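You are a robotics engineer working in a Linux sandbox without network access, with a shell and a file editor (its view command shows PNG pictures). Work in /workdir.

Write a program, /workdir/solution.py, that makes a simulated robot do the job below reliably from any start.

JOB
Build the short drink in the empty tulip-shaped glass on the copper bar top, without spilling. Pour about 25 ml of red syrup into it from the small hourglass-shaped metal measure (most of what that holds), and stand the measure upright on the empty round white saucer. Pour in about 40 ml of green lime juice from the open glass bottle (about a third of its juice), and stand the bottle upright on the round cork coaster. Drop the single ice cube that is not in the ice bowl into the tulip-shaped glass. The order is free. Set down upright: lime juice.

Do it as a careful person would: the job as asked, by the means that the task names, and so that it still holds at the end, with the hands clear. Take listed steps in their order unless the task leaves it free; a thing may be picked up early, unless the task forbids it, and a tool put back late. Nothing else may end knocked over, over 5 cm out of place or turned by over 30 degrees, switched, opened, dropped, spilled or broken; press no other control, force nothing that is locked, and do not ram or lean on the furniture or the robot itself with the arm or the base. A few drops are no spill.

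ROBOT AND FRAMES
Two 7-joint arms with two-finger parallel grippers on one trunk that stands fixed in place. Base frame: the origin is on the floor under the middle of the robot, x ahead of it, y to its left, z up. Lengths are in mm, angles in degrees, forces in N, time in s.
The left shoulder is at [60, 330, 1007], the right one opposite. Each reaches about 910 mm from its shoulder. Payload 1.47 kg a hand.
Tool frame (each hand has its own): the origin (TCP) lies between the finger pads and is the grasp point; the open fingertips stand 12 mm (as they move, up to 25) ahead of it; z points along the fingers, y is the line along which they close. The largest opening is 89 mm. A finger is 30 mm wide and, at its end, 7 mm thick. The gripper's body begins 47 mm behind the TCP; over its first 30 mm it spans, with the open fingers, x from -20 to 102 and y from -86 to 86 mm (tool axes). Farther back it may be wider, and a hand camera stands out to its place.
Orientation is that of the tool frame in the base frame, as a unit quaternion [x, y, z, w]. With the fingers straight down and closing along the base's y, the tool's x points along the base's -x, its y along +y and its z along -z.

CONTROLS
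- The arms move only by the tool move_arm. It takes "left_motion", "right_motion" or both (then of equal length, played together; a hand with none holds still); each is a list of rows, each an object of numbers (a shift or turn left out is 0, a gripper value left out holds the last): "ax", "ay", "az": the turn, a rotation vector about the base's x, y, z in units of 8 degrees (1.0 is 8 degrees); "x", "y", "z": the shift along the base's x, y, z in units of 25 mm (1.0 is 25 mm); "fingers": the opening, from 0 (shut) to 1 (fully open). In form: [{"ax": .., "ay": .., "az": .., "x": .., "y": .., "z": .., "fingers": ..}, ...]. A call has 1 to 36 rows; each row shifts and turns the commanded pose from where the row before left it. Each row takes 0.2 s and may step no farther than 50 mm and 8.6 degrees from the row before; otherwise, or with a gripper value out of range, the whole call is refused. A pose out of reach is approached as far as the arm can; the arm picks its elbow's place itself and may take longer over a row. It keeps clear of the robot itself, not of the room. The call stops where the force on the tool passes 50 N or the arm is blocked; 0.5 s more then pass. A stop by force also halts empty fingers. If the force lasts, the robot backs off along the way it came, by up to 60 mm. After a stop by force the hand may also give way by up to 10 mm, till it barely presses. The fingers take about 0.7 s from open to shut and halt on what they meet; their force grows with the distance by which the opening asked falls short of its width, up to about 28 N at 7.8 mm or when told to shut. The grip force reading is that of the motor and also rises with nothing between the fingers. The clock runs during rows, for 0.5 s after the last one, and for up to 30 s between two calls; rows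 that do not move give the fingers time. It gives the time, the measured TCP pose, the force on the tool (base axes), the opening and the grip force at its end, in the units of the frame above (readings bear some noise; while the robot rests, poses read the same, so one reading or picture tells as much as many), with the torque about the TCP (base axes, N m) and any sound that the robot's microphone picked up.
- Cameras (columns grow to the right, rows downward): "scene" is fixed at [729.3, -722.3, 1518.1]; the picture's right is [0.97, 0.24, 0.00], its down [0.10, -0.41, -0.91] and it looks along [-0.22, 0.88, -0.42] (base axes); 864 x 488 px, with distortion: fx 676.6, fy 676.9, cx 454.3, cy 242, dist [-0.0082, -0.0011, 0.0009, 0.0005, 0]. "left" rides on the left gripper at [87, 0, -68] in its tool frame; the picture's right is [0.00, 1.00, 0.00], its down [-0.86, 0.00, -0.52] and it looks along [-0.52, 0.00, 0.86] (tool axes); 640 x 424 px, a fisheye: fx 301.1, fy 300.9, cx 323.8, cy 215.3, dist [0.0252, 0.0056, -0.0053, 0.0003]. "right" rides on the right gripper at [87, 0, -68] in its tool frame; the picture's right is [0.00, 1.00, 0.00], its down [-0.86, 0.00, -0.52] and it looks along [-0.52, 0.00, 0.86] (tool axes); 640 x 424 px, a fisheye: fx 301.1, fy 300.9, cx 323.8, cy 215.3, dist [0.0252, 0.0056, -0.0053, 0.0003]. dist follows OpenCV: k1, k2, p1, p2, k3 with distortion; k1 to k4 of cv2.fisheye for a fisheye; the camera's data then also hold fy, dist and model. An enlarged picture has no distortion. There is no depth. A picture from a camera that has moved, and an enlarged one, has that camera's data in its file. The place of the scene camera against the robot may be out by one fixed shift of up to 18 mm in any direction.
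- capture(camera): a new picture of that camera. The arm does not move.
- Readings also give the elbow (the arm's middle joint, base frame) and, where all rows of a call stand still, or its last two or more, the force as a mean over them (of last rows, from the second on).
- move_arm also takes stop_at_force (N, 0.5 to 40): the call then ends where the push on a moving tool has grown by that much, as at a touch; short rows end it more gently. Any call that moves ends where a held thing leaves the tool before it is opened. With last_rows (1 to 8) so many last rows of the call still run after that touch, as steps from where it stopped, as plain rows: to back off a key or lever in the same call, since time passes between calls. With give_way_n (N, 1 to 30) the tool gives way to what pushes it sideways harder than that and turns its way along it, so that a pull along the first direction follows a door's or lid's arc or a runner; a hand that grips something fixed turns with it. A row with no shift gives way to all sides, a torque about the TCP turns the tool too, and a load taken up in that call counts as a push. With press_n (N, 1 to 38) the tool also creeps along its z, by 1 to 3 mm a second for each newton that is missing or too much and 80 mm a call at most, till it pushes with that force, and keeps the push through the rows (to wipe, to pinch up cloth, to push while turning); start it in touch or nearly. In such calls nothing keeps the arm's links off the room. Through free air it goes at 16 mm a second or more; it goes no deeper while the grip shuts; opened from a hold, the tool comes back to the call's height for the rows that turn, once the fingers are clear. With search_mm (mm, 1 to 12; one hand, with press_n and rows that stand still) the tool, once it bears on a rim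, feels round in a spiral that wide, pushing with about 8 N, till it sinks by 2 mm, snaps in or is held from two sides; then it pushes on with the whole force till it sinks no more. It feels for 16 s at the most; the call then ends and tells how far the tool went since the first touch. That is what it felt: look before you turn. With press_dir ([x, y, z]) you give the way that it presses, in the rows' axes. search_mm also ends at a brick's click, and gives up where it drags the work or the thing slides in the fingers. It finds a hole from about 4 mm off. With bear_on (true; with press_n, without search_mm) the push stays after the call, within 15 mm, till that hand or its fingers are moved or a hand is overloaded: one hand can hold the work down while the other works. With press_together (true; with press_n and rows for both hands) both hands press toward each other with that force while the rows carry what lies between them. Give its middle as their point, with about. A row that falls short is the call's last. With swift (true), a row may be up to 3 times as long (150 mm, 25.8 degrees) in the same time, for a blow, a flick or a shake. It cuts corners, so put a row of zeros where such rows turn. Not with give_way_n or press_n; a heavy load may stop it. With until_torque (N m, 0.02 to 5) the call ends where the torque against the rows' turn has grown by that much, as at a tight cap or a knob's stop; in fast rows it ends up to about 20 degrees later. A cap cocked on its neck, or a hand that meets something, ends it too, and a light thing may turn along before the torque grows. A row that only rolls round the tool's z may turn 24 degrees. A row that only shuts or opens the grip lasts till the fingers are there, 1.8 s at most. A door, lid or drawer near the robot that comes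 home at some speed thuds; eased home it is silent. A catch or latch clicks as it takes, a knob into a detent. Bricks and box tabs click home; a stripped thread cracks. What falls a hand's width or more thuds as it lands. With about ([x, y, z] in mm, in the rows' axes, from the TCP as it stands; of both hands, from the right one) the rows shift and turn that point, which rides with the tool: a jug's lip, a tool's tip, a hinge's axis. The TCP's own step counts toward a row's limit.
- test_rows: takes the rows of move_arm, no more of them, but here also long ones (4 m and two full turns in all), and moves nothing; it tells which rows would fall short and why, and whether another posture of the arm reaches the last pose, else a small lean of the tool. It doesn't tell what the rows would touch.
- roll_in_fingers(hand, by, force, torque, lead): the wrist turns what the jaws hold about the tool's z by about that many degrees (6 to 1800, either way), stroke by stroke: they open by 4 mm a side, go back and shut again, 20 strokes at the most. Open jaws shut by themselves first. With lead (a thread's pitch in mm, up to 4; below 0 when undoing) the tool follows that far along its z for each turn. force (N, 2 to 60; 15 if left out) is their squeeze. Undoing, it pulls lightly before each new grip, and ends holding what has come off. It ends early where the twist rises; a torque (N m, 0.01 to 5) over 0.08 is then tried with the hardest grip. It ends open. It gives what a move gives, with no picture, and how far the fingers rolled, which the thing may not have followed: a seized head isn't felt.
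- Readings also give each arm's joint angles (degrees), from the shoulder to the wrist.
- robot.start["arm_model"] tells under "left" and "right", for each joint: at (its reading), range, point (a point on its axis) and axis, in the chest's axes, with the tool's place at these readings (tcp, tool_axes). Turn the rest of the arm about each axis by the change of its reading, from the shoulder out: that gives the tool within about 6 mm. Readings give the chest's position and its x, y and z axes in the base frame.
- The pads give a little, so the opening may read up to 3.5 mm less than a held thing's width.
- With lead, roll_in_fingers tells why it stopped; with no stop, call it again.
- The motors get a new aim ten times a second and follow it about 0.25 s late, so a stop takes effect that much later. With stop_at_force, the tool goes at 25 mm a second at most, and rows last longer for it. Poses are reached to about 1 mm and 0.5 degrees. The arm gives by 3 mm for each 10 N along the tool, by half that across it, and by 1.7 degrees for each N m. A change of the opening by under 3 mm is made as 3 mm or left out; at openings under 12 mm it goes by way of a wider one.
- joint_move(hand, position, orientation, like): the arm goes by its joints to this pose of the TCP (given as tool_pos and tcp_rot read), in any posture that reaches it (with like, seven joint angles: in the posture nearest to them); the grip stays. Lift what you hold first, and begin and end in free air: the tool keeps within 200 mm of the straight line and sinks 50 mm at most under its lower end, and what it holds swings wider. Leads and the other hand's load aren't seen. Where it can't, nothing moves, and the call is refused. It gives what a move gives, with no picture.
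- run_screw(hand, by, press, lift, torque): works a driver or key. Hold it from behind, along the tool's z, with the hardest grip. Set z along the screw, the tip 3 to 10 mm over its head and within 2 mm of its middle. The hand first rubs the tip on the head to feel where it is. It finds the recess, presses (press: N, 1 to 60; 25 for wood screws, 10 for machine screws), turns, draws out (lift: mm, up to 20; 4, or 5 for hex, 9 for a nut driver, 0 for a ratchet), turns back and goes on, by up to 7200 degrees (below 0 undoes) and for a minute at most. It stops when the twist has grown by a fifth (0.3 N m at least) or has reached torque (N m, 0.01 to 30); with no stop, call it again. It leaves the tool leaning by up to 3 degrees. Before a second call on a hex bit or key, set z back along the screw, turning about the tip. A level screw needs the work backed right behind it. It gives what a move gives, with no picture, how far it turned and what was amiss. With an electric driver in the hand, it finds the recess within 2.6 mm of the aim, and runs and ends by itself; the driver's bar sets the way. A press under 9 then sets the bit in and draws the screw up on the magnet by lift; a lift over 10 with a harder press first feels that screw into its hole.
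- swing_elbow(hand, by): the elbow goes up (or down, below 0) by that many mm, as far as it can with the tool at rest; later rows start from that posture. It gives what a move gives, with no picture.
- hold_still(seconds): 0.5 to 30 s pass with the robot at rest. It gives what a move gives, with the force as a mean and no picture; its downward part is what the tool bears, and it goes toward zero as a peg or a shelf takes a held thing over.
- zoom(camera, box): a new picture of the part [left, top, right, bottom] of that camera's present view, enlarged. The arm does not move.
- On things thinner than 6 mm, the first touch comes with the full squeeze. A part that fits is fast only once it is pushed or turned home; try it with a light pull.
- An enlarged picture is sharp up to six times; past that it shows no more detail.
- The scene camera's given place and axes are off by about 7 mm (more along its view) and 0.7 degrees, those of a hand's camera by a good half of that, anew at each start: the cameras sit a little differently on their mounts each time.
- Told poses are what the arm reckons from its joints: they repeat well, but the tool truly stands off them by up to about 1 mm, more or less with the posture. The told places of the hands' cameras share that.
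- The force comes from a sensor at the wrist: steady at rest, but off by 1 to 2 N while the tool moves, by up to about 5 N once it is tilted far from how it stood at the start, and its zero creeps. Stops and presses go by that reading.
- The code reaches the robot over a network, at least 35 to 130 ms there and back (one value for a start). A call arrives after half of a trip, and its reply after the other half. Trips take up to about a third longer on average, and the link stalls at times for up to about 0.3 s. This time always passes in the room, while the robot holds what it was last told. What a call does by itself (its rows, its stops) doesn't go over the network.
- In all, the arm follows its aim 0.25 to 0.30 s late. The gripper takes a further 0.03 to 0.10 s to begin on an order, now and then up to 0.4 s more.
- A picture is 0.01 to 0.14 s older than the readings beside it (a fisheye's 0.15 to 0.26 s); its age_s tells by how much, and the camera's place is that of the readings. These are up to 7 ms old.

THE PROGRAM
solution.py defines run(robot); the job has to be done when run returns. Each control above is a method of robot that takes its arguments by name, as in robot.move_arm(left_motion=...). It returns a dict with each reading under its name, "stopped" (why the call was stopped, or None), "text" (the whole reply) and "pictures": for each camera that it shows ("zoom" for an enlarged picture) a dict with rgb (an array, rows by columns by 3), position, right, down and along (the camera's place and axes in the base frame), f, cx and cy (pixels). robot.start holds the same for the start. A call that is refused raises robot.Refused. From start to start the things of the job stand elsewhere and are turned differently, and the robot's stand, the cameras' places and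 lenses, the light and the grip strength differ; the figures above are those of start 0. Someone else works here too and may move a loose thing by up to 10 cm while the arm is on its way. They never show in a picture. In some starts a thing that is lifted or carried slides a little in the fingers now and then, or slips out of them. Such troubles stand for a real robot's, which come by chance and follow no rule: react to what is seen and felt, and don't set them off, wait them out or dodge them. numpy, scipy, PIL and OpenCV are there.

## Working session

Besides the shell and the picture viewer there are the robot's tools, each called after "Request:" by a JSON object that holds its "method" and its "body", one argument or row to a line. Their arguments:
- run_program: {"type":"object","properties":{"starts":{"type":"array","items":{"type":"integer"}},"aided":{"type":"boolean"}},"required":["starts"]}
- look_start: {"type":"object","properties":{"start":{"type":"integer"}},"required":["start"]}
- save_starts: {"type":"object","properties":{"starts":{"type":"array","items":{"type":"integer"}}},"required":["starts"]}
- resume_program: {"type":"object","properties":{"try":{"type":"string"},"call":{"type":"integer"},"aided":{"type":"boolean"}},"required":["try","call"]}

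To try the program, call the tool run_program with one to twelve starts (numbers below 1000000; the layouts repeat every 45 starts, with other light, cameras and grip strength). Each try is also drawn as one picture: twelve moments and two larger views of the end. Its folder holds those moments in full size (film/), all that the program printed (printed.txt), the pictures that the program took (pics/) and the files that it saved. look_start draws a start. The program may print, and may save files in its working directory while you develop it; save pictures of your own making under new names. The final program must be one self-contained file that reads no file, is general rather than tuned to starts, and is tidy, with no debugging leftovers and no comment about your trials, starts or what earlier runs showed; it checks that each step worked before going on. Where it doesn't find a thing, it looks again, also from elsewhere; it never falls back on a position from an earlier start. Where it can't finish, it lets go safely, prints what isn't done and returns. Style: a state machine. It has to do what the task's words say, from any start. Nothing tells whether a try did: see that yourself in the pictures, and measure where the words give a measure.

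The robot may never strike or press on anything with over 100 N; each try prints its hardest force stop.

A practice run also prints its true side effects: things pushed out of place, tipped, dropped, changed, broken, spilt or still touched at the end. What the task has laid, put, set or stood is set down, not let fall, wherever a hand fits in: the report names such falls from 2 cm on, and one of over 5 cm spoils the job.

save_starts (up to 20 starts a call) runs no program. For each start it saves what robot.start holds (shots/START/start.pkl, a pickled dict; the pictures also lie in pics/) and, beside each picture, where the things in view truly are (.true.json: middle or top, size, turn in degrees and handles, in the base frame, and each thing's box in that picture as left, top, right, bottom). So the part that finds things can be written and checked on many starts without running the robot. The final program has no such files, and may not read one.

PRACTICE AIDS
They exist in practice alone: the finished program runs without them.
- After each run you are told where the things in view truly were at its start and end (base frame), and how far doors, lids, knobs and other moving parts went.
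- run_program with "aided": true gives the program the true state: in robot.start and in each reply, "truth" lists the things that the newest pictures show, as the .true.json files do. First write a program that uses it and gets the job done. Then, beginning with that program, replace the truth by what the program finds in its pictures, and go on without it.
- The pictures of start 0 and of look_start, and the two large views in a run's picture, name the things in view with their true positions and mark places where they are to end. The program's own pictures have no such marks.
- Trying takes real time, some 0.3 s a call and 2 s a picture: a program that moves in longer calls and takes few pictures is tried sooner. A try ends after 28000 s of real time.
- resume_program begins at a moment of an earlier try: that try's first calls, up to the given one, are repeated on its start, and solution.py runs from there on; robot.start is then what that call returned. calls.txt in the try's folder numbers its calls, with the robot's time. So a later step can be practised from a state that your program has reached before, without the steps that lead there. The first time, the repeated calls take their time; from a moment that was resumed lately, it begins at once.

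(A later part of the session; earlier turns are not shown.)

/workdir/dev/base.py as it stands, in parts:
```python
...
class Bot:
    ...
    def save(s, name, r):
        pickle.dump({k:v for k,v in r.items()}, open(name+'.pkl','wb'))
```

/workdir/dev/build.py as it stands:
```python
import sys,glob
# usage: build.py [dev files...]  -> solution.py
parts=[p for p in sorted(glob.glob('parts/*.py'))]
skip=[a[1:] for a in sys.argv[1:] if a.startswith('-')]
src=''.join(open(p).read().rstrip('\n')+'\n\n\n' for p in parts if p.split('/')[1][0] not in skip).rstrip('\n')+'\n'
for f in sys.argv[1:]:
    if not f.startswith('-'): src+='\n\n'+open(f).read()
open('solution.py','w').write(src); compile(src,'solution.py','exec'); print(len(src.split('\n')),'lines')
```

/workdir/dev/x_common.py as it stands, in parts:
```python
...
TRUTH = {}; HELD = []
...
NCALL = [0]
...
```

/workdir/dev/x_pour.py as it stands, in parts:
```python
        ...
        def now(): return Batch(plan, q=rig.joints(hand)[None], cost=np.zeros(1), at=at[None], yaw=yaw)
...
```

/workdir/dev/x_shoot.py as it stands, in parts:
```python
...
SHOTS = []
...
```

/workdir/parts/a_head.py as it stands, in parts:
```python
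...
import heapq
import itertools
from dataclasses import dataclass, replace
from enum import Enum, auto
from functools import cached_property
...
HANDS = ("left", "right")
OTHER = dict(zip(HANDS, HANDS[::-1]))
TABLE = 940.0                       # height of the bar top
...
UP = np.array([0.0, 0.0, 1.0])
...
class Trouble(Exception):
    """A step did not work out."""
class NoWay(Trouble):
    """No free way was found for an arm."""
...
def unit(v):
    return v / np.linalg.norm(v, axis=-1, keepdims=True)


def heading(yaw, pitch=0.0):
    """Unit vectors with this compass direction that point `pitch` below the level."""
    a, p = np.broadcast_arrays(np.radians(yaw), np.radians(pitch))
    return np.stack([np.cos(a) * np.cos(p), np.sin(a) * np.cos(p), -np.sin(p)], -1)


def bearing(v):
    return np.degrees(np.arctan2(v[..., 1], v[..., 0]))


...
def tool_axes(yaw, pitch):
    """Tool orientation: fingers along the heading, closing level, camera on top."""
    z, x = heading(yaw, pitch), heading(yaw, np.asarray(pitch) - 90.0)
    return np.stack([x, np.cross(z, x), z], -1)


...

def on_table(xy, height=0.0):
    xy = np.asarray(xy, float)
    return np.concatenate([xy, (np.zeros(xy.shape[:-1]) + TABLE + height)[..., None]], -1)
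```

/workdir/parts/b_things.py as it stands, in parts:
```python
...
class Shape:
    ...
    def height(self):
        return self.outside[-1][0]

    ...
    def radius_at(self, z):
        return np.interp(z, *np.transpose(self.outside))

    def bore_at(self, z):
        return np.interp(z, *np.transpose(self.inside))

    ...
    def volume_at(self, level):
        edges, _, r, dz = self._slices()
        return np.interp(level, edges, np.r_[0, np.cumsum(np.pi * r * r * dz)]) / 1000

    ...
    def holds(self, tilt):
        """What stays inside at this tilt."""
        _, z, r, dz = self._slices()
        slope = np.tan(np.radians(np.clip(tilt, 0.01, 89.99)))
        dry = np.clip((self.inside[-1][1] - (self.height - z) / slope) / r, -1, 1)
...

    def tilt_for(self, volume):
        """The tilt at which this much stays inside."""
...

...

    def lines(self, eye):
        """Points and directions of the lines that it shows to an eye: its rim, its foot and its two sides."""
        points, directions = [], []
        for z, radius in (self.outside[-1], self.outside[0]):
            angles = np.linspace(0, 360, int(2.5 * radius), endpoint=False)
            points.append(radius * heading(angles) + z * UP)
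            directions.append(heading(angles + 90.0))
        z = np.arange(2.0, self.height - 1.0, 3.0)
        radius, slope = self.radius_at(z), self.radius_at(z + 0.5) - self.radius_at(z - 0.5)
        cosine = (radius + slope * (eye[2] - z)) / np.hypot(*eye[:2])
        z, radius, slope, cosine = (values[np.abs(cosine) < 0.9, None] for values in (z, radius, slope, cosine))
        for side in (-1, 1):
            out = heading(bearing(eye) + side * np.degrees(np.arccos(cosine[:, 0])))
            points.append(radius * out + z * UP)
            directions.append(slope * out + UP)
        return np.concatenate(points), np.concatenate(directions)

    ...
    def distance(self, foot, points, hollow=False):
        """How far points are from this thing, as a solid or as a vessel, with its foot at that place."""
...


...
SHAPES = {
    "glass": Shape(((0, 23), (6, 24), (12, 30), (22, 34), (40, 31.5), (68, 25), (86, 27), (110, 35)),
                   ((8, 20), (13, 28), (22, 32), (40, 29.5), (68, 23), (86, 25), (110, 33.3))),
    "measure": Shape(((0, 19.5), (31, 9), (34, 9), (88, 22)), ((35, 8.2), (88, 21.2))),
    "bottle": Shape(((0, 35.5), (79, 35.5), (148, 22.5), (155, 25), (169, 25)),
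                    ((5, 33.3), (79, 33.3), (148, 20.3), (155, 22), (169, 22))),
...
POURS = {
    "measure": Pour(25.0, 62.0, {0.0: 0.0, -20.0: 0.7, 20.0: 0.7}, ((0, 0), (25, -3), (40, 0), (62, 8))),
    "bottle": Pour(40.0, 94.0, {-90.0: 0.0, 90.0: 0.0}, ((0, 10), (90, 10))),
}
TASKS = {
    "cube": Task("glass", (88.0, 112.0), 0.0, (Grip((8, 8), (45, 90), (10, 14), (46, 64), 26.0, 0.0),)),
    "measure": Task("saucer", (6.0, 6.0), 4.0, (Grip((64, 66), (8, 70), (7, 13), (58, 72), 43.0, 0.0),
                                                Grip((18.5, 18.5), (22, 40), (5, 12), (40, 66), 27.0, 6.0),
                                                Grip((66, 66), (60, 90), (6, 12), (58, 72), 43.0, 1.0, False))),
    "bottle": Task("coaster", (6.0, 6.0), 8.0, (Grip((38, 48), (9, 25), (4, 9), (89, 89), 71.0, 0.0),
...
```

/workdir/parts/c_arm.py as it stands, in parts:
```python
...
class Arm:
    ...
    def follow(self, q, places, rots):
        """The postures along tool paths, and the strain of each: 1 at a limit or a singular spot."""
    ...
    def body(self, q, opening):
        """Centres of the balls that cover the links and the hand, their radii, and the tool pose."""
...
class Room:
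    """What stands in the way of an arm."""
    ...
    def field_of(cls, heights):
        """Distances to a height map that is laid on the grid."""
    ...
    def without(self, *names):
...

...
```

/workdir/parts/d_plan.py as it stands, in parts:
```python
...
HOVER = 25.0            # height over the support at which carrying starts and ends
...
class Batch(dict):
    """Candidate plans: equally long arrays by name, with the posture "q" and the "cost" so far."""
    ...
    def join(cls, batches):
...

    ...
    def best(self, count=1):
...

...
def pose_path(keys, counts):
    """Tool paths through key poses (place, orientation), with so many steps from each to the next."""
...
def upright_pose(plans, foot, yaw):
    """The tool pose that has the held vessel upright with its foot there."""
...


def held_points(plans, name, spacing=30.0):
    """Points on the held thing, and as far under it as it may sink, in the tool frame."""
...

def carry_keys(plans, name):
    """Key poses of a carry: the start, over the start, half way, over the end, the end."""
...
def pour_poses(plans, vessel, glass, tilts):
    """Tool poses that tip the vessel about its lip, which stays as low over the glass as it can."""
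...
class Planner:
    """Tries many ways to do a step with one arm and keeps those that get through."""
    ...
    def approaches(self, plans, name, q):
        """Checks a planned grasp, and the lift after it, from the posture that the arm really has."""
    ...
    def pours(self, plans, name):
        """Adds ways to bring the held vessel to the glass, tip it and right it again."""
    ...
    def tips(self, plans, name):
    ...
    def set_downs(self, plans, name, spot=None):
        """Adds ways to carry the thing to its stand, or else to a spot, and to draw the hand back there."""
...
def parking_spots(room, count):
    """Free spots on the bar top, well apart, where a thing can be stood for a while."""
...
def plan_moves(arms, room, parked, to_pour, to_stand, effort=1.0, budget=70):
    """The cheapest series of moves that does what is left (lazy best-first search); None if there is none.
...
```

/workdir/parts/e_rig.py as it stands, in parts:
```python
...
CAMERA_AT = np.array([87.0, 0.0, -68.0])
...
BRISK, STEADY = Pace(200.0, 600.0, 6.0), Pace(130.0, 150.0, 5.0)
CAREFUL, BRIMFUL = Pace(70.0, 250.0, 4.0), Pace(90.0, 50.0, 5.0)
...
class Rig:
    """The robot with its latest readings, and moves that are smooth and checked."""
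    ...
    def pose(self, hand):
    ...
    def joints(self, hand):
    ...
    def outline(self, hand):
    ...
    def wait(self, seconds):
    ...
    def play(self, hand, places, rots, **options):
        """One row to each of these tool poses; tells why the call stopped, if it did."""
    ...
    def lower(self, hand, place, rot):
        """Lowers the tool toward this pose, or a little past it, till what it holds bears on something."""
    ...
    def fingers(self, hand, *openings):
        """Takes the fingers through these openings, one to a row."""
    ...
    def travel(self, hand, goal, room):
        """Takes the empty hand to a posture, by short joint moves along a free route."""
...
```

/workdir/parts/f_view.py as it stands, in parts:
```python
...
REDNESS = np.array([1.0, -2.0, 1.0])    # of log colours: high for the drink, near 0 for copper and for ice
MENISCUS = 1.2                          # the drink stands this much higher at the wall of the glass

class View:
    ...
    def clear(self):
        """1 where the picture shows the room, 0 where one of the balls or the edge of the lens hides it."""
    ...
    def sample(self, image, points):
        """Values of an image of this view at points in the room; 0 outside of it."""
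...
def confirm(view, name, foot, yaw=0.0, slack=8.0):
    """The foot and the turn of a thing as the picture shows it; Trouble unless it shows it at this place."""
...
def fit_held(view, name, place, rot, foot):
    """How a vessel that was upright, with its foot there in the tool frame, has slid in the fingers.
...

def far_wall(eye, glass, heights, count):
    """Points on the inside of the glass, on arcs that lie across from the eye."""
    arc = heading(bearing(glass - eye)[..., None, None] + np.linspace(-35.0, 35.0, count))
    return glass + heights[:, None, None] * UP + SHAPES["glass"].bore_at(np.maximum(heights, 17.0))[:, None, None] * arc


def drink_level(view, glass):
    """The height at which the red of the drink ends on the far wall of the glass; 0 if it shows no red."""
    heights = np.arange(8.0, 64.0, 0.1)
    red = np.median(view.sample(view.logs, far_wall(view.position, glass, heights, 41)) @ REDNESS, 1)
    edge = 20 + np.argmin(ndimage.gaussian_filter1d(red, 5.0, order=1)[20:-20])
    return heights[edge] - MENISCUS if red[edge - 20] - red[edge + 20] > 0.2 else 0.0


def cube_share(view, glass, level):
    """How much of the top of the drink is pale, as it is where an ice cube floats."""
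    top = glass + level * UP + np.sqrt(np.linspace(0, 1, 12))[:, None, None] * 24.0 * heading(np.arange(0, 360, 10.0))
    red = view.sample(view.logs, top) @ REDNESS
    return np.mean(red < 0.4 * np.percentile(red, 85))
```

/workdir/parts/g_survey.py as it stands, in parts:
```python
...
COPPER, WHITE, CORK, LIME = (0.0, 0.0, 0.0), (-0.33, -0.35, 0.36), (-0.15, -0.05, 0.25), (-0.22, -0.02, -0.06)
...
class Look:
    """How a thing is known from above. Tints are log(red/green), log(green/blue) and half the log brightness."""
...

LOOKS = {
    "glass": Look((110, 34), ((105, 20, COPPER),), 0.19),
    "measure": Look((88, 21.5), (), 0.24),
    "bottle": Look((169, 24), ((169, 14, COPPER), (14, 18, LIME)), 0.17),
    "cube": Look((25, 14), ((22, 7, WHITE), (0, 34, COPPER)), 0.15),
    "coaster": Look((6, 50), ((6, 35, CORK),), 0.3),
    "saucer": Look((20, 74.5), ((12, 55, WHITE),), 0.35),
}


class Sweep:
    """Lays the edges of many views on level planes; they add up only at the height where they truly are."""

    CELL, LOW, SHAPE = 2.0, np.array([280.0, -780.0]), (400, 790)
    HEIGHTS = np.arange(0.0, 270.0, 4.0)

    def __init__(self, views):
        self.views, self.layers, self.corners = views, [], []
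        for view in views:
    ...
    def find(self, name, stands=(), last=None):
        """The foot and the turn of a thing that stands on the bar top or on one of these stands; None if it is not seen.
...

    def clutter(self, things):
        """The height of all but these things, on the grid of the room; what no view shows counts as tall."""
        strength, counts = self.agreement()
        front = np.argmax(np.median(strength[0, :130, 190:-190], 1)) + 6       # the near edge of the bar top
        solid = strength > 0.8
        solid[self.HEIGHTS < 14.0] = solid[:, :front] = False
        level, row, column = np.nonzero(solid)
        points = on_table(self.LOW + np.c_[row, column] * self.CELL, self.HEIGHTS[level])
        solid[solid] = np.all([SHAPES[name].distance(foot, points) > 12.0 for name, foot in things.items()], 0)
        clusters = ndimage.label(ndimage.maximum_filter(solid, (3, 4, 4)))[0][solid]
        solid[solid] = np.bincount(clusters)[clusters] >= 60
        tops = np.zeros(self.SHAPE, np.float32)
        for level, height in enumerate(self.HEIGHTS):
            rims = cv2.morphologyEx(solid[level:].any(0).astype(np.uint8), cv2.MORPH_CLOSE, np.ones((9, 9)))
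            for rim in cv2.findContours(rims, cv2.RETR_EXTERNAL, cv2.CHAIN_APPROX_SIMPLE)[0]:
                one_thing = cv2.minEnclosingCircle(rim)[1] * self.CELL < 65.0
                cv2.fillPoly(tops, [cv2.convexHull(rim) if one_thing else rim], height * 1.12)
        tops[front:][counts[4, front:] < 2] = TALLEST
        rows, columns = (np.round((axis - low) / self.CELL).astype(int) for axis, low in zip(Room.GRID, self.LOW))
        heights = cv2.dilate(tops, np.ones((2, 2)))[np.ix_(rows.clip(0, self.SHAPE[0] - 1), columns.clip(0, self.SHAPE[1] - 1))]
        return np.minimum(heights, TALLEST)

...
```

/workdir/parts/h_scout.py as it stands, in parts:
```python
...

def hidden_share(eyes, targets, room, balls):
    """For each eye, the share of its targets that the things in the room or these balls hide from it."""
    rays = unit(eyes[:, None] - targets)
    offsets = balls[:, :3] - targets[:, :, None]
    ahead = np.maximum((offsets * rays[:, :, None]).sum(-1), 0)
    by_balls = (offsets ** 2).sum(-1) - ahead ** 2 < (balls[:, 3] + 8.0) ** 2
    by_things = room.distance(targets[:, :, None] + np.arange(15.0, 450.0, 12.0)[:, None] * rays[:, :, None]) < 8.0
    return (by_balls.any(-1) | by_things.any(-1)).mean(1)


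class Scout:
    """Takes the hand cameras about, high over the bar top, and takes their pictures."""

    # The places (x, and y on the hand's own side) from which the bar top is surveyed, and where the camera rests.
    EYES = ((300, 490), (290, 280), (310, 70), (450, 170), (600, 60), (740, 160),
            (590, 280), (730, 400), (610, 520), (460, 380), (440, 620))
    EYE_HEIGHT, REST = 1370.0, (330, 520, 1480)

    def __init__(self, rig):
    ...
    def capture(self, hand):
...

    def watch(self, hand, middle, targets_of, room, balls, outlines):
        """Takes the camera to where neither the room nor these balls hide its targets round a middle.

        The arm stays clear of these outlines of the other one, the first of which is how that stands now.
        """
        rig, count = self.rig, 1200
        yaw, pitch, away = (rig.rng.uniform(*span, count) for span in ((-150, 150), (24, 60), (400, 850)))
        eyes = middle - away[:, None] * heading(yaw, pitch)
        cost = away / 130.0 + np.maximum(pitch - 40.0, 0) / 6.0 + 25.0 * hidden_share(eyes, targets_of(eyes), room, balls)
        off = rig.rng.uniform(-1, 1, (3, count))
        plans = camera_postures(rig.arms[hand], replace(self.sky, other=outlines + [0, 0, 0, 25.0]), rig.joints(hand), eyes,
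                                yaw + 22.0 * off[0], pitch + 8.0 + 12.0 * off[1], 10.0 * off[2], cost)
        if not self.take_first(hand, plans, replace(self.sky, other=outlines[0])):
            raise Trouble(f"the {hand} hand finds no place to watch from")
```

```bash
cd /workdir; python3 - <<'E'
p='parts/h_scout.py'; s=open(p).read()
old=s[s.index("def hidden_share"):s.index("class Scout")]
s=s.replace(old,'''def hidden_share(eyes, targets, room, balls):
    """For each eye, the share of the targets that the things in the room or these balls hide from it."""
    rays, offsets = unit(eyes[:, None] - targets), balls[:, :3] - targets[:, None]
    ahead = np.maximum(np.einsum("eti,tbi->etb", rays, offsets), 0)
    by_balls = (offsets ** 2).sum(-1) - ahead ** 2 < (balls[:, 3] + 6.0) ** 2
    by_things = room.distance(targets[:, None] + np.arange(15.0, 450.0, 12.0)[:, None] * rays[:, :, None]) < 7.0
    return (by_balls.any(-1) | by_things.any(-1)).mean(1)


''')
s=s.replace("def watch(self, hand, middle, targets_of, room, balls, outlines):","def watch(self, hand, targets, room, balls, outlines):")
s=s.replace("hide its targets round a middle.","hide the targets.")
s=s.replace("eyes = middle - away","eyes = targets.mean(0) - away").replace("targets_of(eyes)","targets")
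open(p,'w').write(s)
p='parts/f_view.py'; s=open(p).read()
old=s[s.index("def far_wall"):s.index("def cube_share")]
s=s.replace(old,'''def drink_level(view, glass):
    """The height at which the red of the drink ends on the far wall of the glass; 0 if it shows no red."""
    heights = np.arange(8.0, 64.0, 0.1)[:, None, None]
    arc = heading(bearing(glass - view.position) + np.linspace(-35.0, 35.0, 41))
    wall = glass + heights * UP + SHAPES["glass"].bore_at(np.maximum(heights, 17.0)) * arc
    red = np.median(view.sample(view.logs, wall) @ REDNESS, 1)
    edge = 20 + np.argmin(ndimage.gaussian_filter1d(red, 5.0, order=1)[20:-20])
    return heights[edge].item() - MENISCUS if red[edge - 20] - red[edge + 20] > 0.2 else 0.0


''')
open(p,'w').write(s)
p='parts/b_things.py'; s=open(p).read()
s=s.replace('''    def lines(self, eye):
        """Points and directions of the lines that it shows''','''    def ring(self, z):
        """Points round the outside at this height."""
        return self.radius_at(z) * heading(np.arange(0, 360, 45.0)) + z * UP

    def lines(self, eye):
        """Points and directions of the lines that it shows''')
open(p,'w').write(s)
E
cat > parts/i_job.py <<'E'
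# ---------------------------------------------------------------- one hold of a thing

class Hold:
    """Carries out one move: takes the thing up, carries it, tips it and lets it go, with the other hand watching."""

    def __init__(self, rig, scout, room, move):
        self.rig, self.scout, self.room = rig, scout, room
        self.name, self.pours, self.spot, self.hand, self.plan = move.name, move.pours, move.spot, move.hand, move.plan
        self.hint, self.watcher, self.origin = move.plan, OTHER[move.hand], room.things[move.name]
        self.width = None       # between the fingers, while the thing is off its support
        self.retreat = None     # the opening and the place that get the hand clear, while it is round a standing thing
        self.corrections = 0

    def planner(self, effort=0.3):
        room = replace(self.room, other=self.rig.outline(self.watcher))
        return Planner(self.rig.arms[self.hand], room, effort, self.hint)

    def present(self):
        """The plan, to be continued from where the arm is now."""
        place, rot = self.rig.pose(self.hand)
        return Batch(self.plan, q=self.rig.joints(self.hand)[None], cost=np.zeros(1),
                     at=place + self.plan["foot"] @ rot.T, yaw=bearing(rot[None, :, 1]) + 90.0)

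    def replan(self, pours, spot):
        """Plans the rest of the move anew; tells whether there is a way."""
        for effort in (0.3, 1.5):
            planner, plans = self.planner(effort), self.present()
            plans = planner.set_downs(planner.pours(plans, self.name) if pours else plans, self.name, spot)
            if len(plans):
                self.plan = self.hint = plans.best()
                return True
        return False

    def reach(self):
        """Takes the open hand near the thing and makes sure that it is there."""
        plan, opening = self.plan, self.plan["opening"][0]
        self.rig.fingers(self.hand, opening, opening)
        self.rig.travel(self.hand, plan["ready_q"][0], self.planner().room)
        foot, yaw = confirm(self.scout.capture(self.hand), self.name, self.origin, self.room.cube_yaw, 6.0)
        self.origin = self.room.things[self.name] = (self.origin + foot) / 2
        plan["grasp_yaw"] = plan["grasp_yaw"] + yaw - self.room.cube_yaw
        self.plan = self.planner().approaches(plan, self.name, self.rig.joints(self.hand))
        if not len(self.plan):
            raise NoWay(f"no free way in to the {self.name}")

    def grasp(self):
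        place, rot = upright_pose(self.plan, self.origin, self.plan["grasp_yaw"])
        ready, opening, width = place + self.plan["way_in"], self.plan["opening"][0], self.plan["width"][0]
        self.retreat = opening, ready
        self.rig.glide(self.hand, ready, rot, CAREFUL)
        self.rig.glide(self.hand, place, rot, CAREFUL)
        self.rig.fingers(self.hand, *np.arange(min(width + 9.0, opening), width - 9.0, -3.2), 0.0, 0.0)
        if abs(self.rig.opening(self.hand) - width) > 5.0:
            raise Trouble(f"the fingers did not close on the {self.name}")
        self.width, self.retreat = self.rig.opening(self.hand), None
        self.glide(place + HOVER * UP, rot, self.pace())

    def pace(self):
        return BRIMFUL if self.name == "measure" else STEADY

    def glide(self, places, rots, pace):
        self.rig.glide(self.hand, places, rots, pace)
        if abs(self.rig.opening(self.hand) - self.width) > 5.0:
            raise Trouble(f"the {self.name} slipped in the fingers")

    def carry(self, step):
        """Carries the thing along a planned way, coming to rest at each corner."""
        places, rots = (np.concatenate(part) for part in zip(*carry_keys(self.plan, step)))
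        for leg in (slice(1, 2), slice(2, 4), slice(4, 5)):
            self.glide(places[leg], rots[leg], self.pace())

    def watch(self, name, heights, places=(), rots=()):
        """Has the other hand look at a thing at these heights, past this arm as it is now and at these poses to come.

        Gives the thing's foot as that hand's camera has it.
        """
        arm, foot, postures = self.rig.arms[self.hand], self.room.things[name], self.rig.joints(self.hand)[None]
        if len(places):
            postures = np.r_[postures, arm.follow(postures, places[None], rots[None])[0][0, len(places) // 3 - 1::len(places) // 3]]
        centres, radii, tcp, tool = arm.body(postures, self.rig.opening(self.hand))
        load = tcp[:, None] + held_points(self.plan, self.name)[0] @ np.swapaxes(tool, 1, 2)
        balls = np.r_[as_balls(centres, radii), as_balls(load, 8.0)]
        outlines = np.concatenate([arm.outline(postures), as_balls(load.mean(1), 100.0)[:, None]], 1)
        targets = foot + np.concatenate([SHAPES[name].ring(height) for height in heights])
        self.scout.watch(self.watcher, targets, self.room.without(name, self.name), balls, outlines)
        self.watched = outlines[0]
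        return confirm(self.close_up(name), name, foot, slack=10.0)[0]

    def close_up(self, name):
        shape = SHAPES[name]
        return self.scout.close_up(self.watcher, self.room.things[name] + shape.height / 2 * UP, 40.0 + shape.radius)

    def rest_watcher(self):
        load = np.r_[self.rig.pose(self.hand)[0] + 30.0 * UP, 110.0]
        self.scout.rest(self.watcher, replace(self.scout.sky, other=np.r_[self.rig.outline(self.hand), [load]]))

    def correct(self, bias):
        """Takes a slide in the fingers into the plan, if the watching camera shows one; tells whether it did."""
        (place, rot), foot = self.rig.pose(self.hand), self.plan["foot"][0]
        view = self.scout.close_up(self.watcher, place + rot @ foot + SHAPES[self.name].height / 2 * UP, 130.0)
        seen, swing, match = fit_held(view, self.name, place + bias, rot, foot)
        if match < 0.25 or self.corrections > 1 or (abs(swing) < 5.0 and np.linalg.norm(seen - foot) < 9.0):
            return False
        self.plan.update(foot=seen[None], pitch=self.plan["pitch"] + swing)
        self.corrections += 1
        return True

    def tipped(self, tilts):
        places, rots = pour_poses(self.plan, self.name, self.room.things["glass"], tilts)
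        return places[0], rots[0]

    def tip(self, start, end, pace):
        self.glide(*self.tipped(np.linspace(start, end, 13)[1:]), pace)

    def set_down(self, sunk=0.0):
        """Lowers the thing till it bears, and lets go; the plan allows for its having sunk so far in the fingers."""
        place, rot = upright_pose(self.plan, self.plan["stand_at"], self.plan["stand_yaw"])
        self.rig.lower(self.hand, place[0] - sunk * UP, rot[0])
        self.let_go()

    def let_go(self):
        self.room.things[self.name] = self.plan["stand_at"][0]
        self.width, self.retreat = None, (self.plan["release"][0], self.rig.pose(self.hand)[0] + self.plan["way_out"])
        self.back_off()

    def back_off(self):
        (opening, place), width = self.retreat, self.rig.opening(self.hand)
        self.rig.fingers(self.hand, *np.minimum([width + 3.0, width + 7.0, opening, opening], opening))
        self.retreat = None
        self.rig.glide(self.hand, place, self.rig.pose(self.hand)[1][None], CAREFUL)

    def put_aside(self):
        """Stands the thing on a free spot, allowing for the farthest that it may have sunk in the fingers."""
        shape, up = SHAPES[self.name], tool_axes(0.0, self.plan["pitch"][0])[2]
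        self.width, held_at = self.rig.opening(self.hand), -self.plan["foot"][0] @ up
        heights = np.arange(held_at, shape.height - 25.0)
        sunk = heights[np.abs(2 * shape.radius_at(heights) - self.width) < 5.0].max(initial=held_at) - held_at
        plan, below = self.plan, on_table(self.present()["at"][0, :2])
        self.plan, self.hint = Batch(plan, foot=plan["foot"] - sunk * up), None
        room = self.room.without(self.name)
        for spot in (below, self.origin, *parking_spots(self.room, 6)):
            free = room.distance(spot + np.array([8.0, 18.0, 80.0])[:, None] * UP).min() > shape.radius + 5.0
            if (spot is self.origin or (free and spot[0] > min(foot[0] for foot in self.room.things.values()))) and self.replan(False, spot):
                self.carry("stand")
                return self.set_down(sunk)
        self.plan = plan
        raise NoWay(f"no place to put the {self.name} aside")

    def abandon(self):
        """Ends the move after a setback, with the hand empty and clear."""
        if self.width is not None:
            self.rest_watcher()
            if self.rig.opening(self.hand) > 12.0:
                self.put_aside()
            else:
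                place = self.rig.pose(self.hand)[0]
                self.room.things[self.name] = on_table(place[:2])
                self.width, self.retreat = None, (0.0, place[None] + 60.0 * UP)
        if self.retreat is not None:
            self.back_off()

    def force_release(self):
        """As a last resort, stands the thing down right under the hand."""
        place, rot = self.rig.pose(self.hand)
        self.rig.lower(self.hand, place + (TABLE - self.present()["at"][0, 2]) * UP, rot)
        self.width, self.retreat = None, (self.plan["opening"][0], self.rig.pose(self.hand)[0][None] + 100.0 * UP)
        self.back_off()


# ---------------------------------------------------------------- the job

class State(Enum):
    SURVEY = auto()
    PLAN = auto()
    TAKE = auto()
    BRING = auto()
    POUR = auto()
    DELIVER = auto()
    STAND = auto()
    DROP = auto()
    RECOVER = auto()
    GIVE_UP = auto()
    DONE = auto()


class Job:
    """The state machine: each state is the method of that name, which gives the next state or raises Trouble."""

    MOST_SETBACKS = 7

    def __init__(self, robot):
        self.rig = Rig(robot)
        self.scout = Scout(self.rig)
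        self.room, self.moves, self.hold = None, [], None
        self.to_pour, self.to_stand = list(POURS), set(TASKS)
        self.before = {"measure": 0.0}      # what the glass held before each vessel was first tipped
        self.level = 0.0                    # of the drink, as it was last seen

    def run(self):
        state, setbacks = State.SURVEY, 0
        while state is not State.DONE:
            try:
                state = getattr(self, state.name.lower())()
            except Trouble as trouble:
                print(f"Setback in state {state.name}: {trouble}.")
                setbacks += 1
                state = State.RECOVER if setbacks < self.MOST_SETBACKS else State.GIVE_UP

    def survey(self):
        """Finds the things and the clutter, from other places again while something is missing."""
        last, found = self.room.things if self.room else {}, {}
        for scatter in (1.0, 2.0, 2.0):
            sweep = Sweep(self.scout.survey(scatter))
            wanted = [name for name in LOOKS if name != "cube" or name in self.to_stand]
            for name in (name for name in wanted if found.get(name) is None):
                stands = [found[stand][0] for stand in STANDS if name in TASKS and found.get(stand)]
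                found[name] = sweep.find(name, stands, last.get(name))
            if not self.to_pour and found["glass"] and found.get("cube", True) is None and sweep.cube_in(found["glass"][0], self.level):
                self.to_stand.discard("cube")
                del found["cube"]
            if all(found.values()):
                break
        else:
            raise Trouble("not found: " + ", ".join(name for name in found if found[name] is None))
        things = {name: foot for name, (foot, _) in found.items()}
        self.room = Room(Room.field_of(sweep.clutter(things)), things, found.get("cube", (None, 0.0))[1])
        for name in POURS:
            stands = name not in self.to_pour and np.hypot(*(things[name] - things[TASKS[name].stand])[:2]) < 15.0
            self.to_stand = self.to_stand - {name} if stands else self.to_stand | {name}
        return State.PLAN if self.to_stand else State.DONE

    def plan(self):
        resting = {hand: self.rig.outline(hand) for hand in HANDS}
        for effort in (1.0, 2.5):
            self.moves = plan_moves(self.rig.arms, self.room, resting, self.to_pour, self.to_stand, effort)
            if self.moves:
                return State.TAKE
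        raise NoWay("no way was found to do the job")

    def take(self):
        self.hold = Hold(self.rig, self.scout, self.room, self.moves.pop(0))
        self.hold.reach()
        self.hold.grasp()
        return State.BRING if self.hold.pours else State.DELIVER

    def bring(self):
        """Brings the vessel to the glass, in a posture from which it can be tipped."""
        hold = self.hold
        for _ in range(3):
            if not hold.replan(True, hold.spot):
                break
            hold.carry("pour")
            if len(hold.planner().tips(hold.present(), hold.name)):
                return State.POUR
        raise NoWay(f"no way to pour from the {hold.name}")

    def pour(self):
        """Pours while the other hand's camera gauges the drink."""
        hold, pour = self.hold, POURS[self.hold.name]
        glass = hold.watch("glass", (20.0, 38.0), *hold.tipped(np.linspace(0, pour.most_tilt, 13)[1:]))
        if hold.correct(glass - self.room.things["glass"]):
            hold.rest_watcher()
            return State.BRING

        def missing():
            self.level = drink_level(hold.close_up("glass"), glass)
            drink = SHAPES["glass"].volume_at(self.level)
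            if hold.name == "bottle" and drink == 0:
                raise Trouble("the drink does not show")
            return pour.amount + self.before.setdefault(hold.name, drink) - drink

        short = (self.pour_syrup if hold.name == "measure" else self.pour_juice)(missing)
        if short > 0.2 * pour.amount:
            raise Trouble(f"the {hold.name} gave about {short:.0f} ml too little")
        self.to_pour.remove(hold.name)
        hold.rest_watcher()
        return State.DELIVER

    def pour_syrup(self, missing):
        """Tips the measure at a stroke, as syrup would creep down its side; tells how much is still missing."""
        hold, shape, pour = self.hold, SHAPES["measure"], POURS["measure"]
        short = missing()
        keeps = shape.holds(0.0) - (pour.amount - short)
        for _ in range(3):
            if short < 4.0:
                break
            keeps -= short
            tilt = min(shape.tilt_for(keeps) + 1.0, pour.most_tilt)
            try:
                self.rig.play(hold.hand, *hold.tipped(tilt * np.array([0.13, 0.42, 0.74, 1.0])), swift=True)
                self.rig.wait(1.5)
            finally:
                hold.tip(tilt, 0.0, BRISK)
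            self.rig.wait(1.0)
            short = missing()
            if self.level == 0:
                raise Trouble("the syrup does not show in the glass")
        return short

    def pour_juice(self, missing):
        """Tips the bottle little by little till enough is on its way; tells how much is still missing."""
        hold, tilt, short = self.hold, 81.0, missing()
        for _ in range(3):
            if short < 4.0:
                break
            try:
                hold.tip(0.0, tilt, STEADY)
                earlier = short
                while short - 1.0 * max(earlier - short, 0.0) > 2.0 and tilt < POURS["bottle"].most_tilt:
                    tilt += 0.4
                    hold.glide(*hold.tipped([tilt]), CAREFUL)
                    earlier, short = short, missing()
            finally:
                hold.tip(tilt, 0.0, BRISK)
            self.rig.wait(1.0)
            tilt, short = tilt - 2.0, missing()
        return short

    def deliver(self):
        """Carries the thing to over its stand, or a spot."""
        if not self.hold.replan(False, self.hold.spot):
            raise NoWay(f"no way on with the {self.hold.name}")
        self.hold.carry("stand")
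        return State.DROP if self.hold.name == "cube" and self.hold.spot is None else State.STAND

    def stand(self):
        hold, stand = self.hold, TASKS[self.hold.name].stand
        if hold.spot is None:
            hold.watch(stand, (SHAPES[stand].height,))
            hold.rest_watcher()
        hold.set_down()
        foot, yaw = confirm(self.scout.capture(hold.hand), hold.name, self.room.things[hold.name], hold.plan["stand_yaw"][0], 10.0)
        if hold.name == "cube":
            self.room = replace(self.room, cube_yaw=yaw)
        return self.finish()

    def drop(self):
        hold = self.hold
        place, rot = upright_pose(hold.plan, hold.plan["stand_at"], hold.plan["stand_yaw"])
        glass = hold.watch("glass", (38.0,), *(path[0] for path in pose_path([(place, rot), (place + hold.plan["way_out"], rot)], [3])))
        hold.glide(place, rot, CAREFUL)
        hold.let_go()
        self.rig.wait(1.0)
        if cube_share(hold.close_up("glass"), glass, self.level + 5.0) < 0.15:
            raise Trouble("the cube does not show in the glass")
        del self.room.things["cube"]
        hold.rest_watcher()
        return self.finish()

    def finish(self):
        """Ends a move that has worked."""
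        if self.hold.spot is None:
            self.to_stand.remove(self.hold.name)
        self.hold = None
        self.rest()
        return State.TAKE if self.moves else State.DONE

    def rest(self):
        for hand in HANDS:
            self.scout.rest(hand, replace(self.room or self.scout.sky, other=self.rig.outline(OTHER[hand])))

    def recover(self):
        if self.hold:
            self.hold.abandon()
            self.hold = None
        self.rest()
        return State.SURVEY

    def give_up(self):
        for step in ([self.hold.abandon, self.hold.force_release] if self.hold else []) + [self.rest]:
            with suppress(Trouble):
                step()
        left = [f"pouring from the {name}" for name in self.to_pour]
        left += [f"getting the {name} to the {TASKS[name].stand}" for name in TASKS if name in self.to_stand]
        print("Not done: " + (", ".join(left) or "checking the result") + ".")
        return State.DONE


def run(robot):
    Job(robot).run()
E
cat /tmp/plan0.txt /tmp/plan1.txt | sort -n | tail -n +10
```

```text
 9 bR>[557  90] w71 p14 c1.1 | mLP>S w43 p16 c5.3 | bLP>[557   0] w71 p14 c3.4 | cL>S w26 p46 c3.6 h93 | bR>S w50 p16 c3.8 60s
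10 mLP>S w43 p58 c4.6 | bLP>S w71 p13 c4.9 | cR>S w26 p48 c3.4 h94 13s
11 mLP>S w43 p51 c5.4 | bLP>S w71 p24 c7.7 | cR>S w26 p48 c3.4 h95 11s
12 mLP>S w43 p18 c4.4 | bLP>S w71 p22 c5.4 | cR>S w26 p45 c3.6 h96 17s
14 mLP>S w43 p55 c4.4 | bLP>S w71 p15 c5.4 | cL>S w26 p51 c3.6 h94 16s
16 mLP>S w43 p16 c4.7 | bLP>S w71 p21 c5.2 | cL>S w26 p64 c3.7 h99 16s
18 mLP>S w43 p42 c5.5 | bRP>S w71 p21 c5.4 | cL>S w26 p53 c3.4 h95 14s
20 bL>[557 -36] w50 p80 c1.8 | mLP>S w43 p23 c5.2 | bLP>S w71 p11 c4.5 | cR>S w26 p52 c4.0 h95 22s
```

```bash
cd /workdir; python3 - <<'E'
p='parts/a_head.py'; s=open(p).read()
s=s.replace("import itertools\n","import itertools\nfrom contextlib import suppress\n")
s=s.replace("def on_table(",'''def as_balls(centres, radii):
    """A list of balls (x, y, z, radius)."""
    return np.concatenate([centres, np.broadcast_to(radii, centres.shape[:-1])[..., None]], -1).reshape(-1, 4)


def on_table(''')
open(p,'w').write(s)

p='parts/h_scout.py'; s=open(p).read()
s=s.replace('''    def watch(self''','''    def rest(self, hand, room):
        if hand in self.rests:
            self.rig.travel(hand, self.rests[hand], room)

    def watch(self''')
open(p,'w').write(s)

p='parts/g_survey.py'; s=open(p).read()
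old=s[s.index("LOOKS = {"):s.index("class Sweep")]
s=s.replace(old,'''LOOKS = {
    "coaster": Look((6, 50), ((6, 35, CORK),), 0.3),
    "saucer": Look((20, 74.5), ((12, 55, WHITE),), 0.35),
    "glass": Look((110, 34), ((105, 20, COPPER),), 0.19),
    "measure": Look((88, 21.5), (), 0.24),
    "bottle": Look((169, 24), ((169, 14, COPPER), (14, 18, LIME)), 0.17),
    "cube": Look((25, 14), ((22, 7, WHITE), (0, 34, COPPER)), 0.15),
}


''')
s=s.replace('''    def clutter(self''','''    def cube_in(self, glass, level):
        """Whether the steeper views show an ice cube on the drink."""
        top = glass + level * UP
        shares = [cube_share(view, glass, level) for view in self.views
                  if view.sample(view.clear, top[None, None]).item() > 0.99 and unit(view.position - top)[2] > 0.7]
        return bool(shares) and np.median(shares) > CUBE_SHARE

    def clutter(self''')
open(p,'w').write(s)

p='parts/f_view.py'; s=open(p).read()
s=s.replace("MENISCUS = 1.2 ","CUBE_SHARE = 0.15                       # of the top of the drink that a floating cube covers at least\nMENISCUS = 1.2 ")
open(p,'w').write(s)

p='parts/i_job.py'; s=open(p).read()
s=s.replace("        self.watched = outlines[0]\n","")
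s=s.replace("self.level + 5.0) < 0.15:","self.level + 5.0) < CUBE_SHARE:")
s=s.replace("                    hold.glide(*hold.tipped([tilt]), CAREFUL)\n","""                    if self.rig.play(hold.hand, *hold.tipped([tilt])):
                        raise Trouble("the pour was stopped")
""")
old=s[s.index("            wanted = [name"):s.index("        things = {name: foot for name, (foot")]
s=s.replace(old,'''            for name in (name for name in LOOKS if not found.get(name)):
                if name == "cube" and not self.to_pour and found["glass"] and sweep.cube_in(found["glass"][0], self.level):
                    self.to_stand.discard(name)
                if name != "cube" or name in self.to_stand:
                    stands = [found[stand][0] for stand in ("coaster", "saucer") if name in POURS and found[stand]]
                    found[name] = sweep.find(name, stands, last.get(name))
                else:
                    found.pop(name, None)
            if all(found.values()):
                break
        else:
            raise Trouble("not found: " + ", ".join(name for name in found if not found[name]))
''')
s=s.replace('''        """As a last resort, stands the thing down right under the hand."""
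''','''        """As a last resort, stands the thing down right under the hand, if it is still held."""
        if self.width is None:
            return
''')
open(p,'w').write(s)
E
cat > dev/x_job.py <<'E'
import pickle, time, traceback
NAMES = {'glass':'tulip glass','measure':'spirit measure','bottle':'lime juice bottle','cube':'ice cube','coaster':'coaster','saucer':'saucer'}
LOG = open('log.txt', 'w'); T0 = time.time(); NCALL = [0]; TRUTH = {}; SHOTS = []; JOB = []; STEPS = []
np.set_printoptions(precision=1, suppress=True, linewidth=200)
def log(*a): print('%4.0f #%d t%.1f' % (time.time()-T0, NCALL[0], JOB[0].rig.state['clock'] if JOB else 0), *a, file=LOG, flush=True)
def foot_of(n):
    t = TRUTH.get(NAMES[n]); return None if t is None else np.r_[t['centre'][:2], t['foot_top_z'][0]]
def note_truth(r):
    for t in r.get('truth', []):
        key = t['name'] if t['name'] in NAMES.values() else (t['name'], round(t['centre'][0], -1), round(t['centre'][1], -1))
        if key == 'ice cube' and t['centre'][2] > 975 and t['centre'][1] < -700: continue
        held = NAMES[JOB[0].hold.name] if JOB and JOB[0].hold else None
        if key in NAMES.values() and key in TRUTH and np.linalg.norm(np.subtract(t['centre'], TRUTH[key]['centre'])) > 2.5 and key not in (held, 'ice cube'): log('   MOVED', key, TRUTH[key]['centre'], t['centre'])
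        TRUTH[key] = t
def spy(owner, name):
    def deco(f):
        old = owner[name] if isinstance(owner, dict) else getattr(owner, name)
        new = lambda *a, **k: f(old, *a, **k)
        owner.__setitem__(name, new) if isinstance(owner, dict) else setattr(owner, name, new)
    return deco
G = run.__globals__
@spy(Rig, 'call')
def _(old, self, control, **k):
    try: r = old(self, control, **k)
    except Trouble as e: log('   refused', str(e)[:160]); raise
    note_truth(r); NCALL[0] += 1
    extra = [x for x in r['text'].split('\n') if x and not x.startswith(('right_', 'chest', 'left_', 'clock', 'left joints allow', 'right joints allow')) and control not in ('capture', 'zoom')]
    extra = [x[:130] for x in extra if 'as much as was asked' not in x]
    if extra: log('   ', control, extra)
    return r
@spy(Rig, 'joint_step')
def _(old, self, hand, q):
    q0 = self.joints(hand); off = old(self, hand, q); STEPS.append((hand, q0, q, self.joints(hand), off))
    if off > 25: log('   step', hand, 'to', np.degrees(q), 'got', np.degrees(self.joints(hand)), 'off %.0f' % off)
    return off
@spy(Scout, 'view')
def _(old, self, hand, picture):
    v = old(self, hand, picture); h = JOB[0].hold
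    SHOTS.append(dict(picture, hand=hand, state=STATE[0], call=NCALL[0], clock=self.rig.state['clock'], balls=v.balls, poses={s: self.rig.pose(s) for s in HANDS},
        truth={k: TRUTH.get(n) for k, n in NAMES.items()}, hold=h and (h.name, h.hand, {k: h.plan[k][0] for k in ('foot', 'pitch') if len(h.plan)})))
    return v
@spy(Scout, 'aim')
def _(old, self, hand, eye, *a):
    ok = old(self, hand, eye, *a)
    if not ok: log('   no aim', hand, eye)
    return ok
@spy(Scout, 'watch')
def _(old, self, hand, targets, room, balls, outlines):
    old(self, hand, targets, room, balls, outlines); p, R = self.rig.pose(hand); eye = p+R@CAMERA_AT; d = eye-targets.mean(0)
    log('   watch', hand, 'away %.0f elev %.0f from %.0f hidden %.2f' % (np.linalg.norm(d), np.degrees(np.arcsin(unit(d)[2])), bearing(d), hidden_share(eye[None], targets, room, balls)[0]))
@spy(G, 'fit_standing')
def _(old, views, name, foot, *a, **k):
    r = old(views, name, foot, *a, **k)
    if k.get('reach', 0) > 10: log('   confirm', name, 'match %.2f' % r[2], 'off', (r[0]-foot)[:2], 'err', None if foot_of(name) is None else (r[0]-foot_of(name))[:2])
    return r
@spy(G, 'fit_held')
def _(old, view, name, place, rot, foot):
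    r = old(view, name, place, rot, foot); t = TRUTH.get(NAMES[name]); h = JOB[0].hold; up = tool_axes(0.0, h.plan['pitch'][0])[2]
    log('   held', name, 'match %.2f swing %.1f foot' % (r[2], r[1]), r[0]-foot, *(() if t is None else ('| true tilt', t['tilt'], 'middle', (t['centre']-JOB[0].rig.pose(h.hand)[0])@rot-foot-up*SHAPES[name].height/2)))
    return r
@spy(G, 'drink_level')
def _(old, view, glass):
    z = old(view, glass); h = JOB[0].hold; R = JOB[0].rig.pose(h.hand)[1]
    log('   level %.1f = %.1f ml, tilt %.1f' % (z, SHAPES['glass'].volume_at(z), np.degrees(np.arccos((R@tool_axes(0.0, h.plan['pitch'][0])[2])[2]))))
    return z
@spy(G, 'cube_share')
def _(old, *a):
    r = old(*a); log('   cube share %.2f' % r); return r
@spy(Sweep, 'find')
def _(old, self, name, *a):
    r = old(self, name, *a); log('   find', name, r and r[0], 'err', None if r is None or foot_of(name) is None else (r[0]-foot_of(name))[:2]); return r
@spy(Sweep, 'clutter')
def _(old, self, things):
    H = old(self, things); np.save('heights%d.npy' % NCALL[0], H.astype(np.float16)); return H
@spy(G, 'plan_moves')
def _(old, *a):
    mv = old(*a); pickle.dump((a[1].things, a[1].cube_yaw, a[2:5]), open('plan%d.pkl' % NCALL[0], 'wb'))
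    log('   plan', ' | '.join(f"{m.name[0]}{m.hand[0].upper()}{'P' if m.pours else ''}>{'S' if m.spot is None else m.spot[:2].astype(int)} w{m.plan['width'][0]:.0f} p{m.plan['pitch'][0]:.0f} c{m.plan['cost'][0]:.1f}" for m in mv or [])); return mv
@spy(Rig, 'lower')
def _(old, self, hand, place, rot):
    old(self, hand, place, rot); log('   lowered', self.pose(hand)[0]-place)
STATE = ['']
def _state(name):
    @spy(Job, name)
    def _(old, self):
        STATE[0] = name; h = self.hold; log(name.upper(), *((h.name, h.hand, 'width %.1f' % self.rig.opening(h.hand)) if h else ()))
        try: return old(self)
        except Trouble as e: log('  TROUBLE', e); raise
for _s in State:
    if _s is not State.DONE: _state(_s.name.lower())
def run(robot):
    job = Job(robot); JOB.append(job); note_truth(robot.start)
    try:
        job.run(); log('END', job.to_pour, job.to_stand); EXTRA(job)
    except Exception: log(traceback.format_exc()[-900:]); raise
    finally:
        pickle.dump((SHOTS, job.scout.errors, TRUTH, STEPS), open('shots.pkl', 'wb'))
def EXTRA(job):
    STATE[0] = 'end'
    for hand in HANDS: job.scout.close_up(hand, job.room.things['glass']+40*UP, 130)
E
python3 dev/build.py dev/x_job.py; cat /tmp/plan0.txt /tmp/plan1.txt | sort -n | tail -n +13
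```

```text
1960 lines
12 mLP>S w43 p18 c4.4 | bLP>S w71 p22 c5.4 | cR>S w26 p45 c3.6 h96 17s
13 mLP>S w43 p44 c5.2 | bLP>S w71 p21 c6.0 | cL>S w26 p59 c3.9 h103 11s
14 mLP>S w43 p55 c4.4 | bLP>S w71 p15 c5.4 | cL>S w26 p51 c3.6 h94 16s
15 mLP>S w43 p45 c4.1 | bRP>S w71 p10 c4.9 | cR>S w26 p50 c3.3 h94 15s
16 mLP>S w43 p16 c4.7 | bLP>S w71 p21 c5.2 | cL>S w26 p64 c3.7 h99 16s
17 mLP>S w43 p17 c8.2 | bRP>S w71 p19 c7.0 | cR>S w26 p45 c5.2 h92 10s
18 mLP>S w43 p42 c5.5 | bRP>S w71 p21 c5.4 | cL>S w26 p53 c3.4 h95 14s
20 bL>[557 -36] w50 p80 c1.8 | mLP>S w43 p23 c5.2 | bLP>S w71 p11 c4.5 | cR>S w26 p52 c4.0 h95 22s
22 mLP>S w43 p25 c4.4 | bLP>[555 256] w71 p18 c3.6 | cR>S w26 p47 c3.4 h93 | bL>S w50 p49 c3.0 16s
24 mLP>S w43 p46 c5.7 | bRP>S w71 p12 c5.5 | cL>S w26 p47 c3.6 h97 14s
26 mLP>S w43 p48 c4.7 | bLP>S w71 p18 c5.1 | cR>S w26 p49 c3.6 h95 14s
```

Request:
{"method": "run_program", "body": {
  "starts": [14],
  "aided": true
}}

```text
start 14: the program ran to its end; ended at 406 s after 252 calls; force stops 0; side effects: bottle lime tipped; spilled 60 ml or g; bottle lime was dropped, not set down; something was spilt; picture: runs/032_start14/film.png
truly, at the start (base frame, mm): spirit measure middle [646.0, -30.0, 984.0], turned -64.0 degrees; tulip glass middle [524.0, 82.0, 995.0], turned -35.0 degrees; saucer middle [812.0, 188.0, 950.0], turned -7.0 degrees; lime juice bottle middle [423.0, 232.0, 1025.0], turned -121.0 degrees; coaster middle [847.0, 28.0, 943.0], turned -95.0 degrees; ice cube middle [382.0, -120.0, 952.0], turned -73.0 degrees; nozzle cap middle [525.0, -288.0, 1113.0], turned 90.0 degrees; hibiscus syrup bottle middle [525.0, -288.0, 1021.0], turned 90.0 degrees; shaker tin middle [515.0, -420.0, 1027.0], turned 90.0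 degrees; cocktail strainer middle [418.0, -271.0, 947.0], turned 90.0 degrees; shaker top middle [450.0, -535.0, 1004.0], turned 90.0 degrees; juice cup middle [472.0, -182.0, 975.0], turned 90.0 degrees; tin lid middle [666.0, -156.0, 1085.0], turned 118.0 degrees; cardamom jar middle [665.0, -375.0, 1000.0], turned 90.0 degrees; mint sprig middle [438.0, 390.0, 1106.0], turned 64.0 degrees; tea tin middle [666.0, -156.0, 1015.0], turned 118.0 degrees
truly, at the end (base frame, mm): spirit measure middle [816.0, 185.0, 990.0], turned -50.0 degrees; tulip glass middle [524.0, 81.0, 995.0], turned -34.0 degrees; saucer middle [812.0, 188.0, 950.0], turned -6.0 degrees; lime juice bottle middle [441.0, 167.0, 975.0], turned -142.0 degrees; coaster middle [847.0, 28.0, 943.0], turned -95.0 degrees; ice cube middle [382.0, -120.0, 952.0], turned -73.0 degrees; mint sprig middle [438.0, 390.0, 1106.0], turned 64.0 degrees; bottle cap middle [406.0, 516.0, 1106.0], turned 100.0 degrees; nozzle cap middle [489.0, 486.0, 1113.0], turned 90.0 degrees; nozzle cap middle [525.0, -288.0, 1113.0], turned 90.0 degrees; shaker top middle [450.0, -535.0, 1004.0], turned 90.0 degrees; glass bottle middle [406.0, 516.0, 1025.0], turned 100.0 degrees; shaker tin middle [515.0, -420.0, 1027.0], turned 90.0 degrees; long mocktail middle [438.0, 390.0, 1018.0], turned 90.0 degrees; tea carafe middle [460.0, -660.0, 1065.0], turned 90.0 degrees; tea syrup bottle middle [489.0, 486.0, 1021.0], turned 90.0 degrees
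Setback in state POUR: the drink does not show.
Setback in state RECOVER: no place to put the bottle aside.
Setback in state RECOVER: no place to put the bottle aside.
Setback in state RECOVER: no place to put the bottle aside.
Setback in state RECOVER: no place to put the bottle aside.
Setback in state RECOVER: no place to put the bottle aside.
Setback in state RECOVER: no place to put the bottle aside.
Not done: pouring from the bottle, getting the cube to the glass, getting the bottle to the coaster.
```

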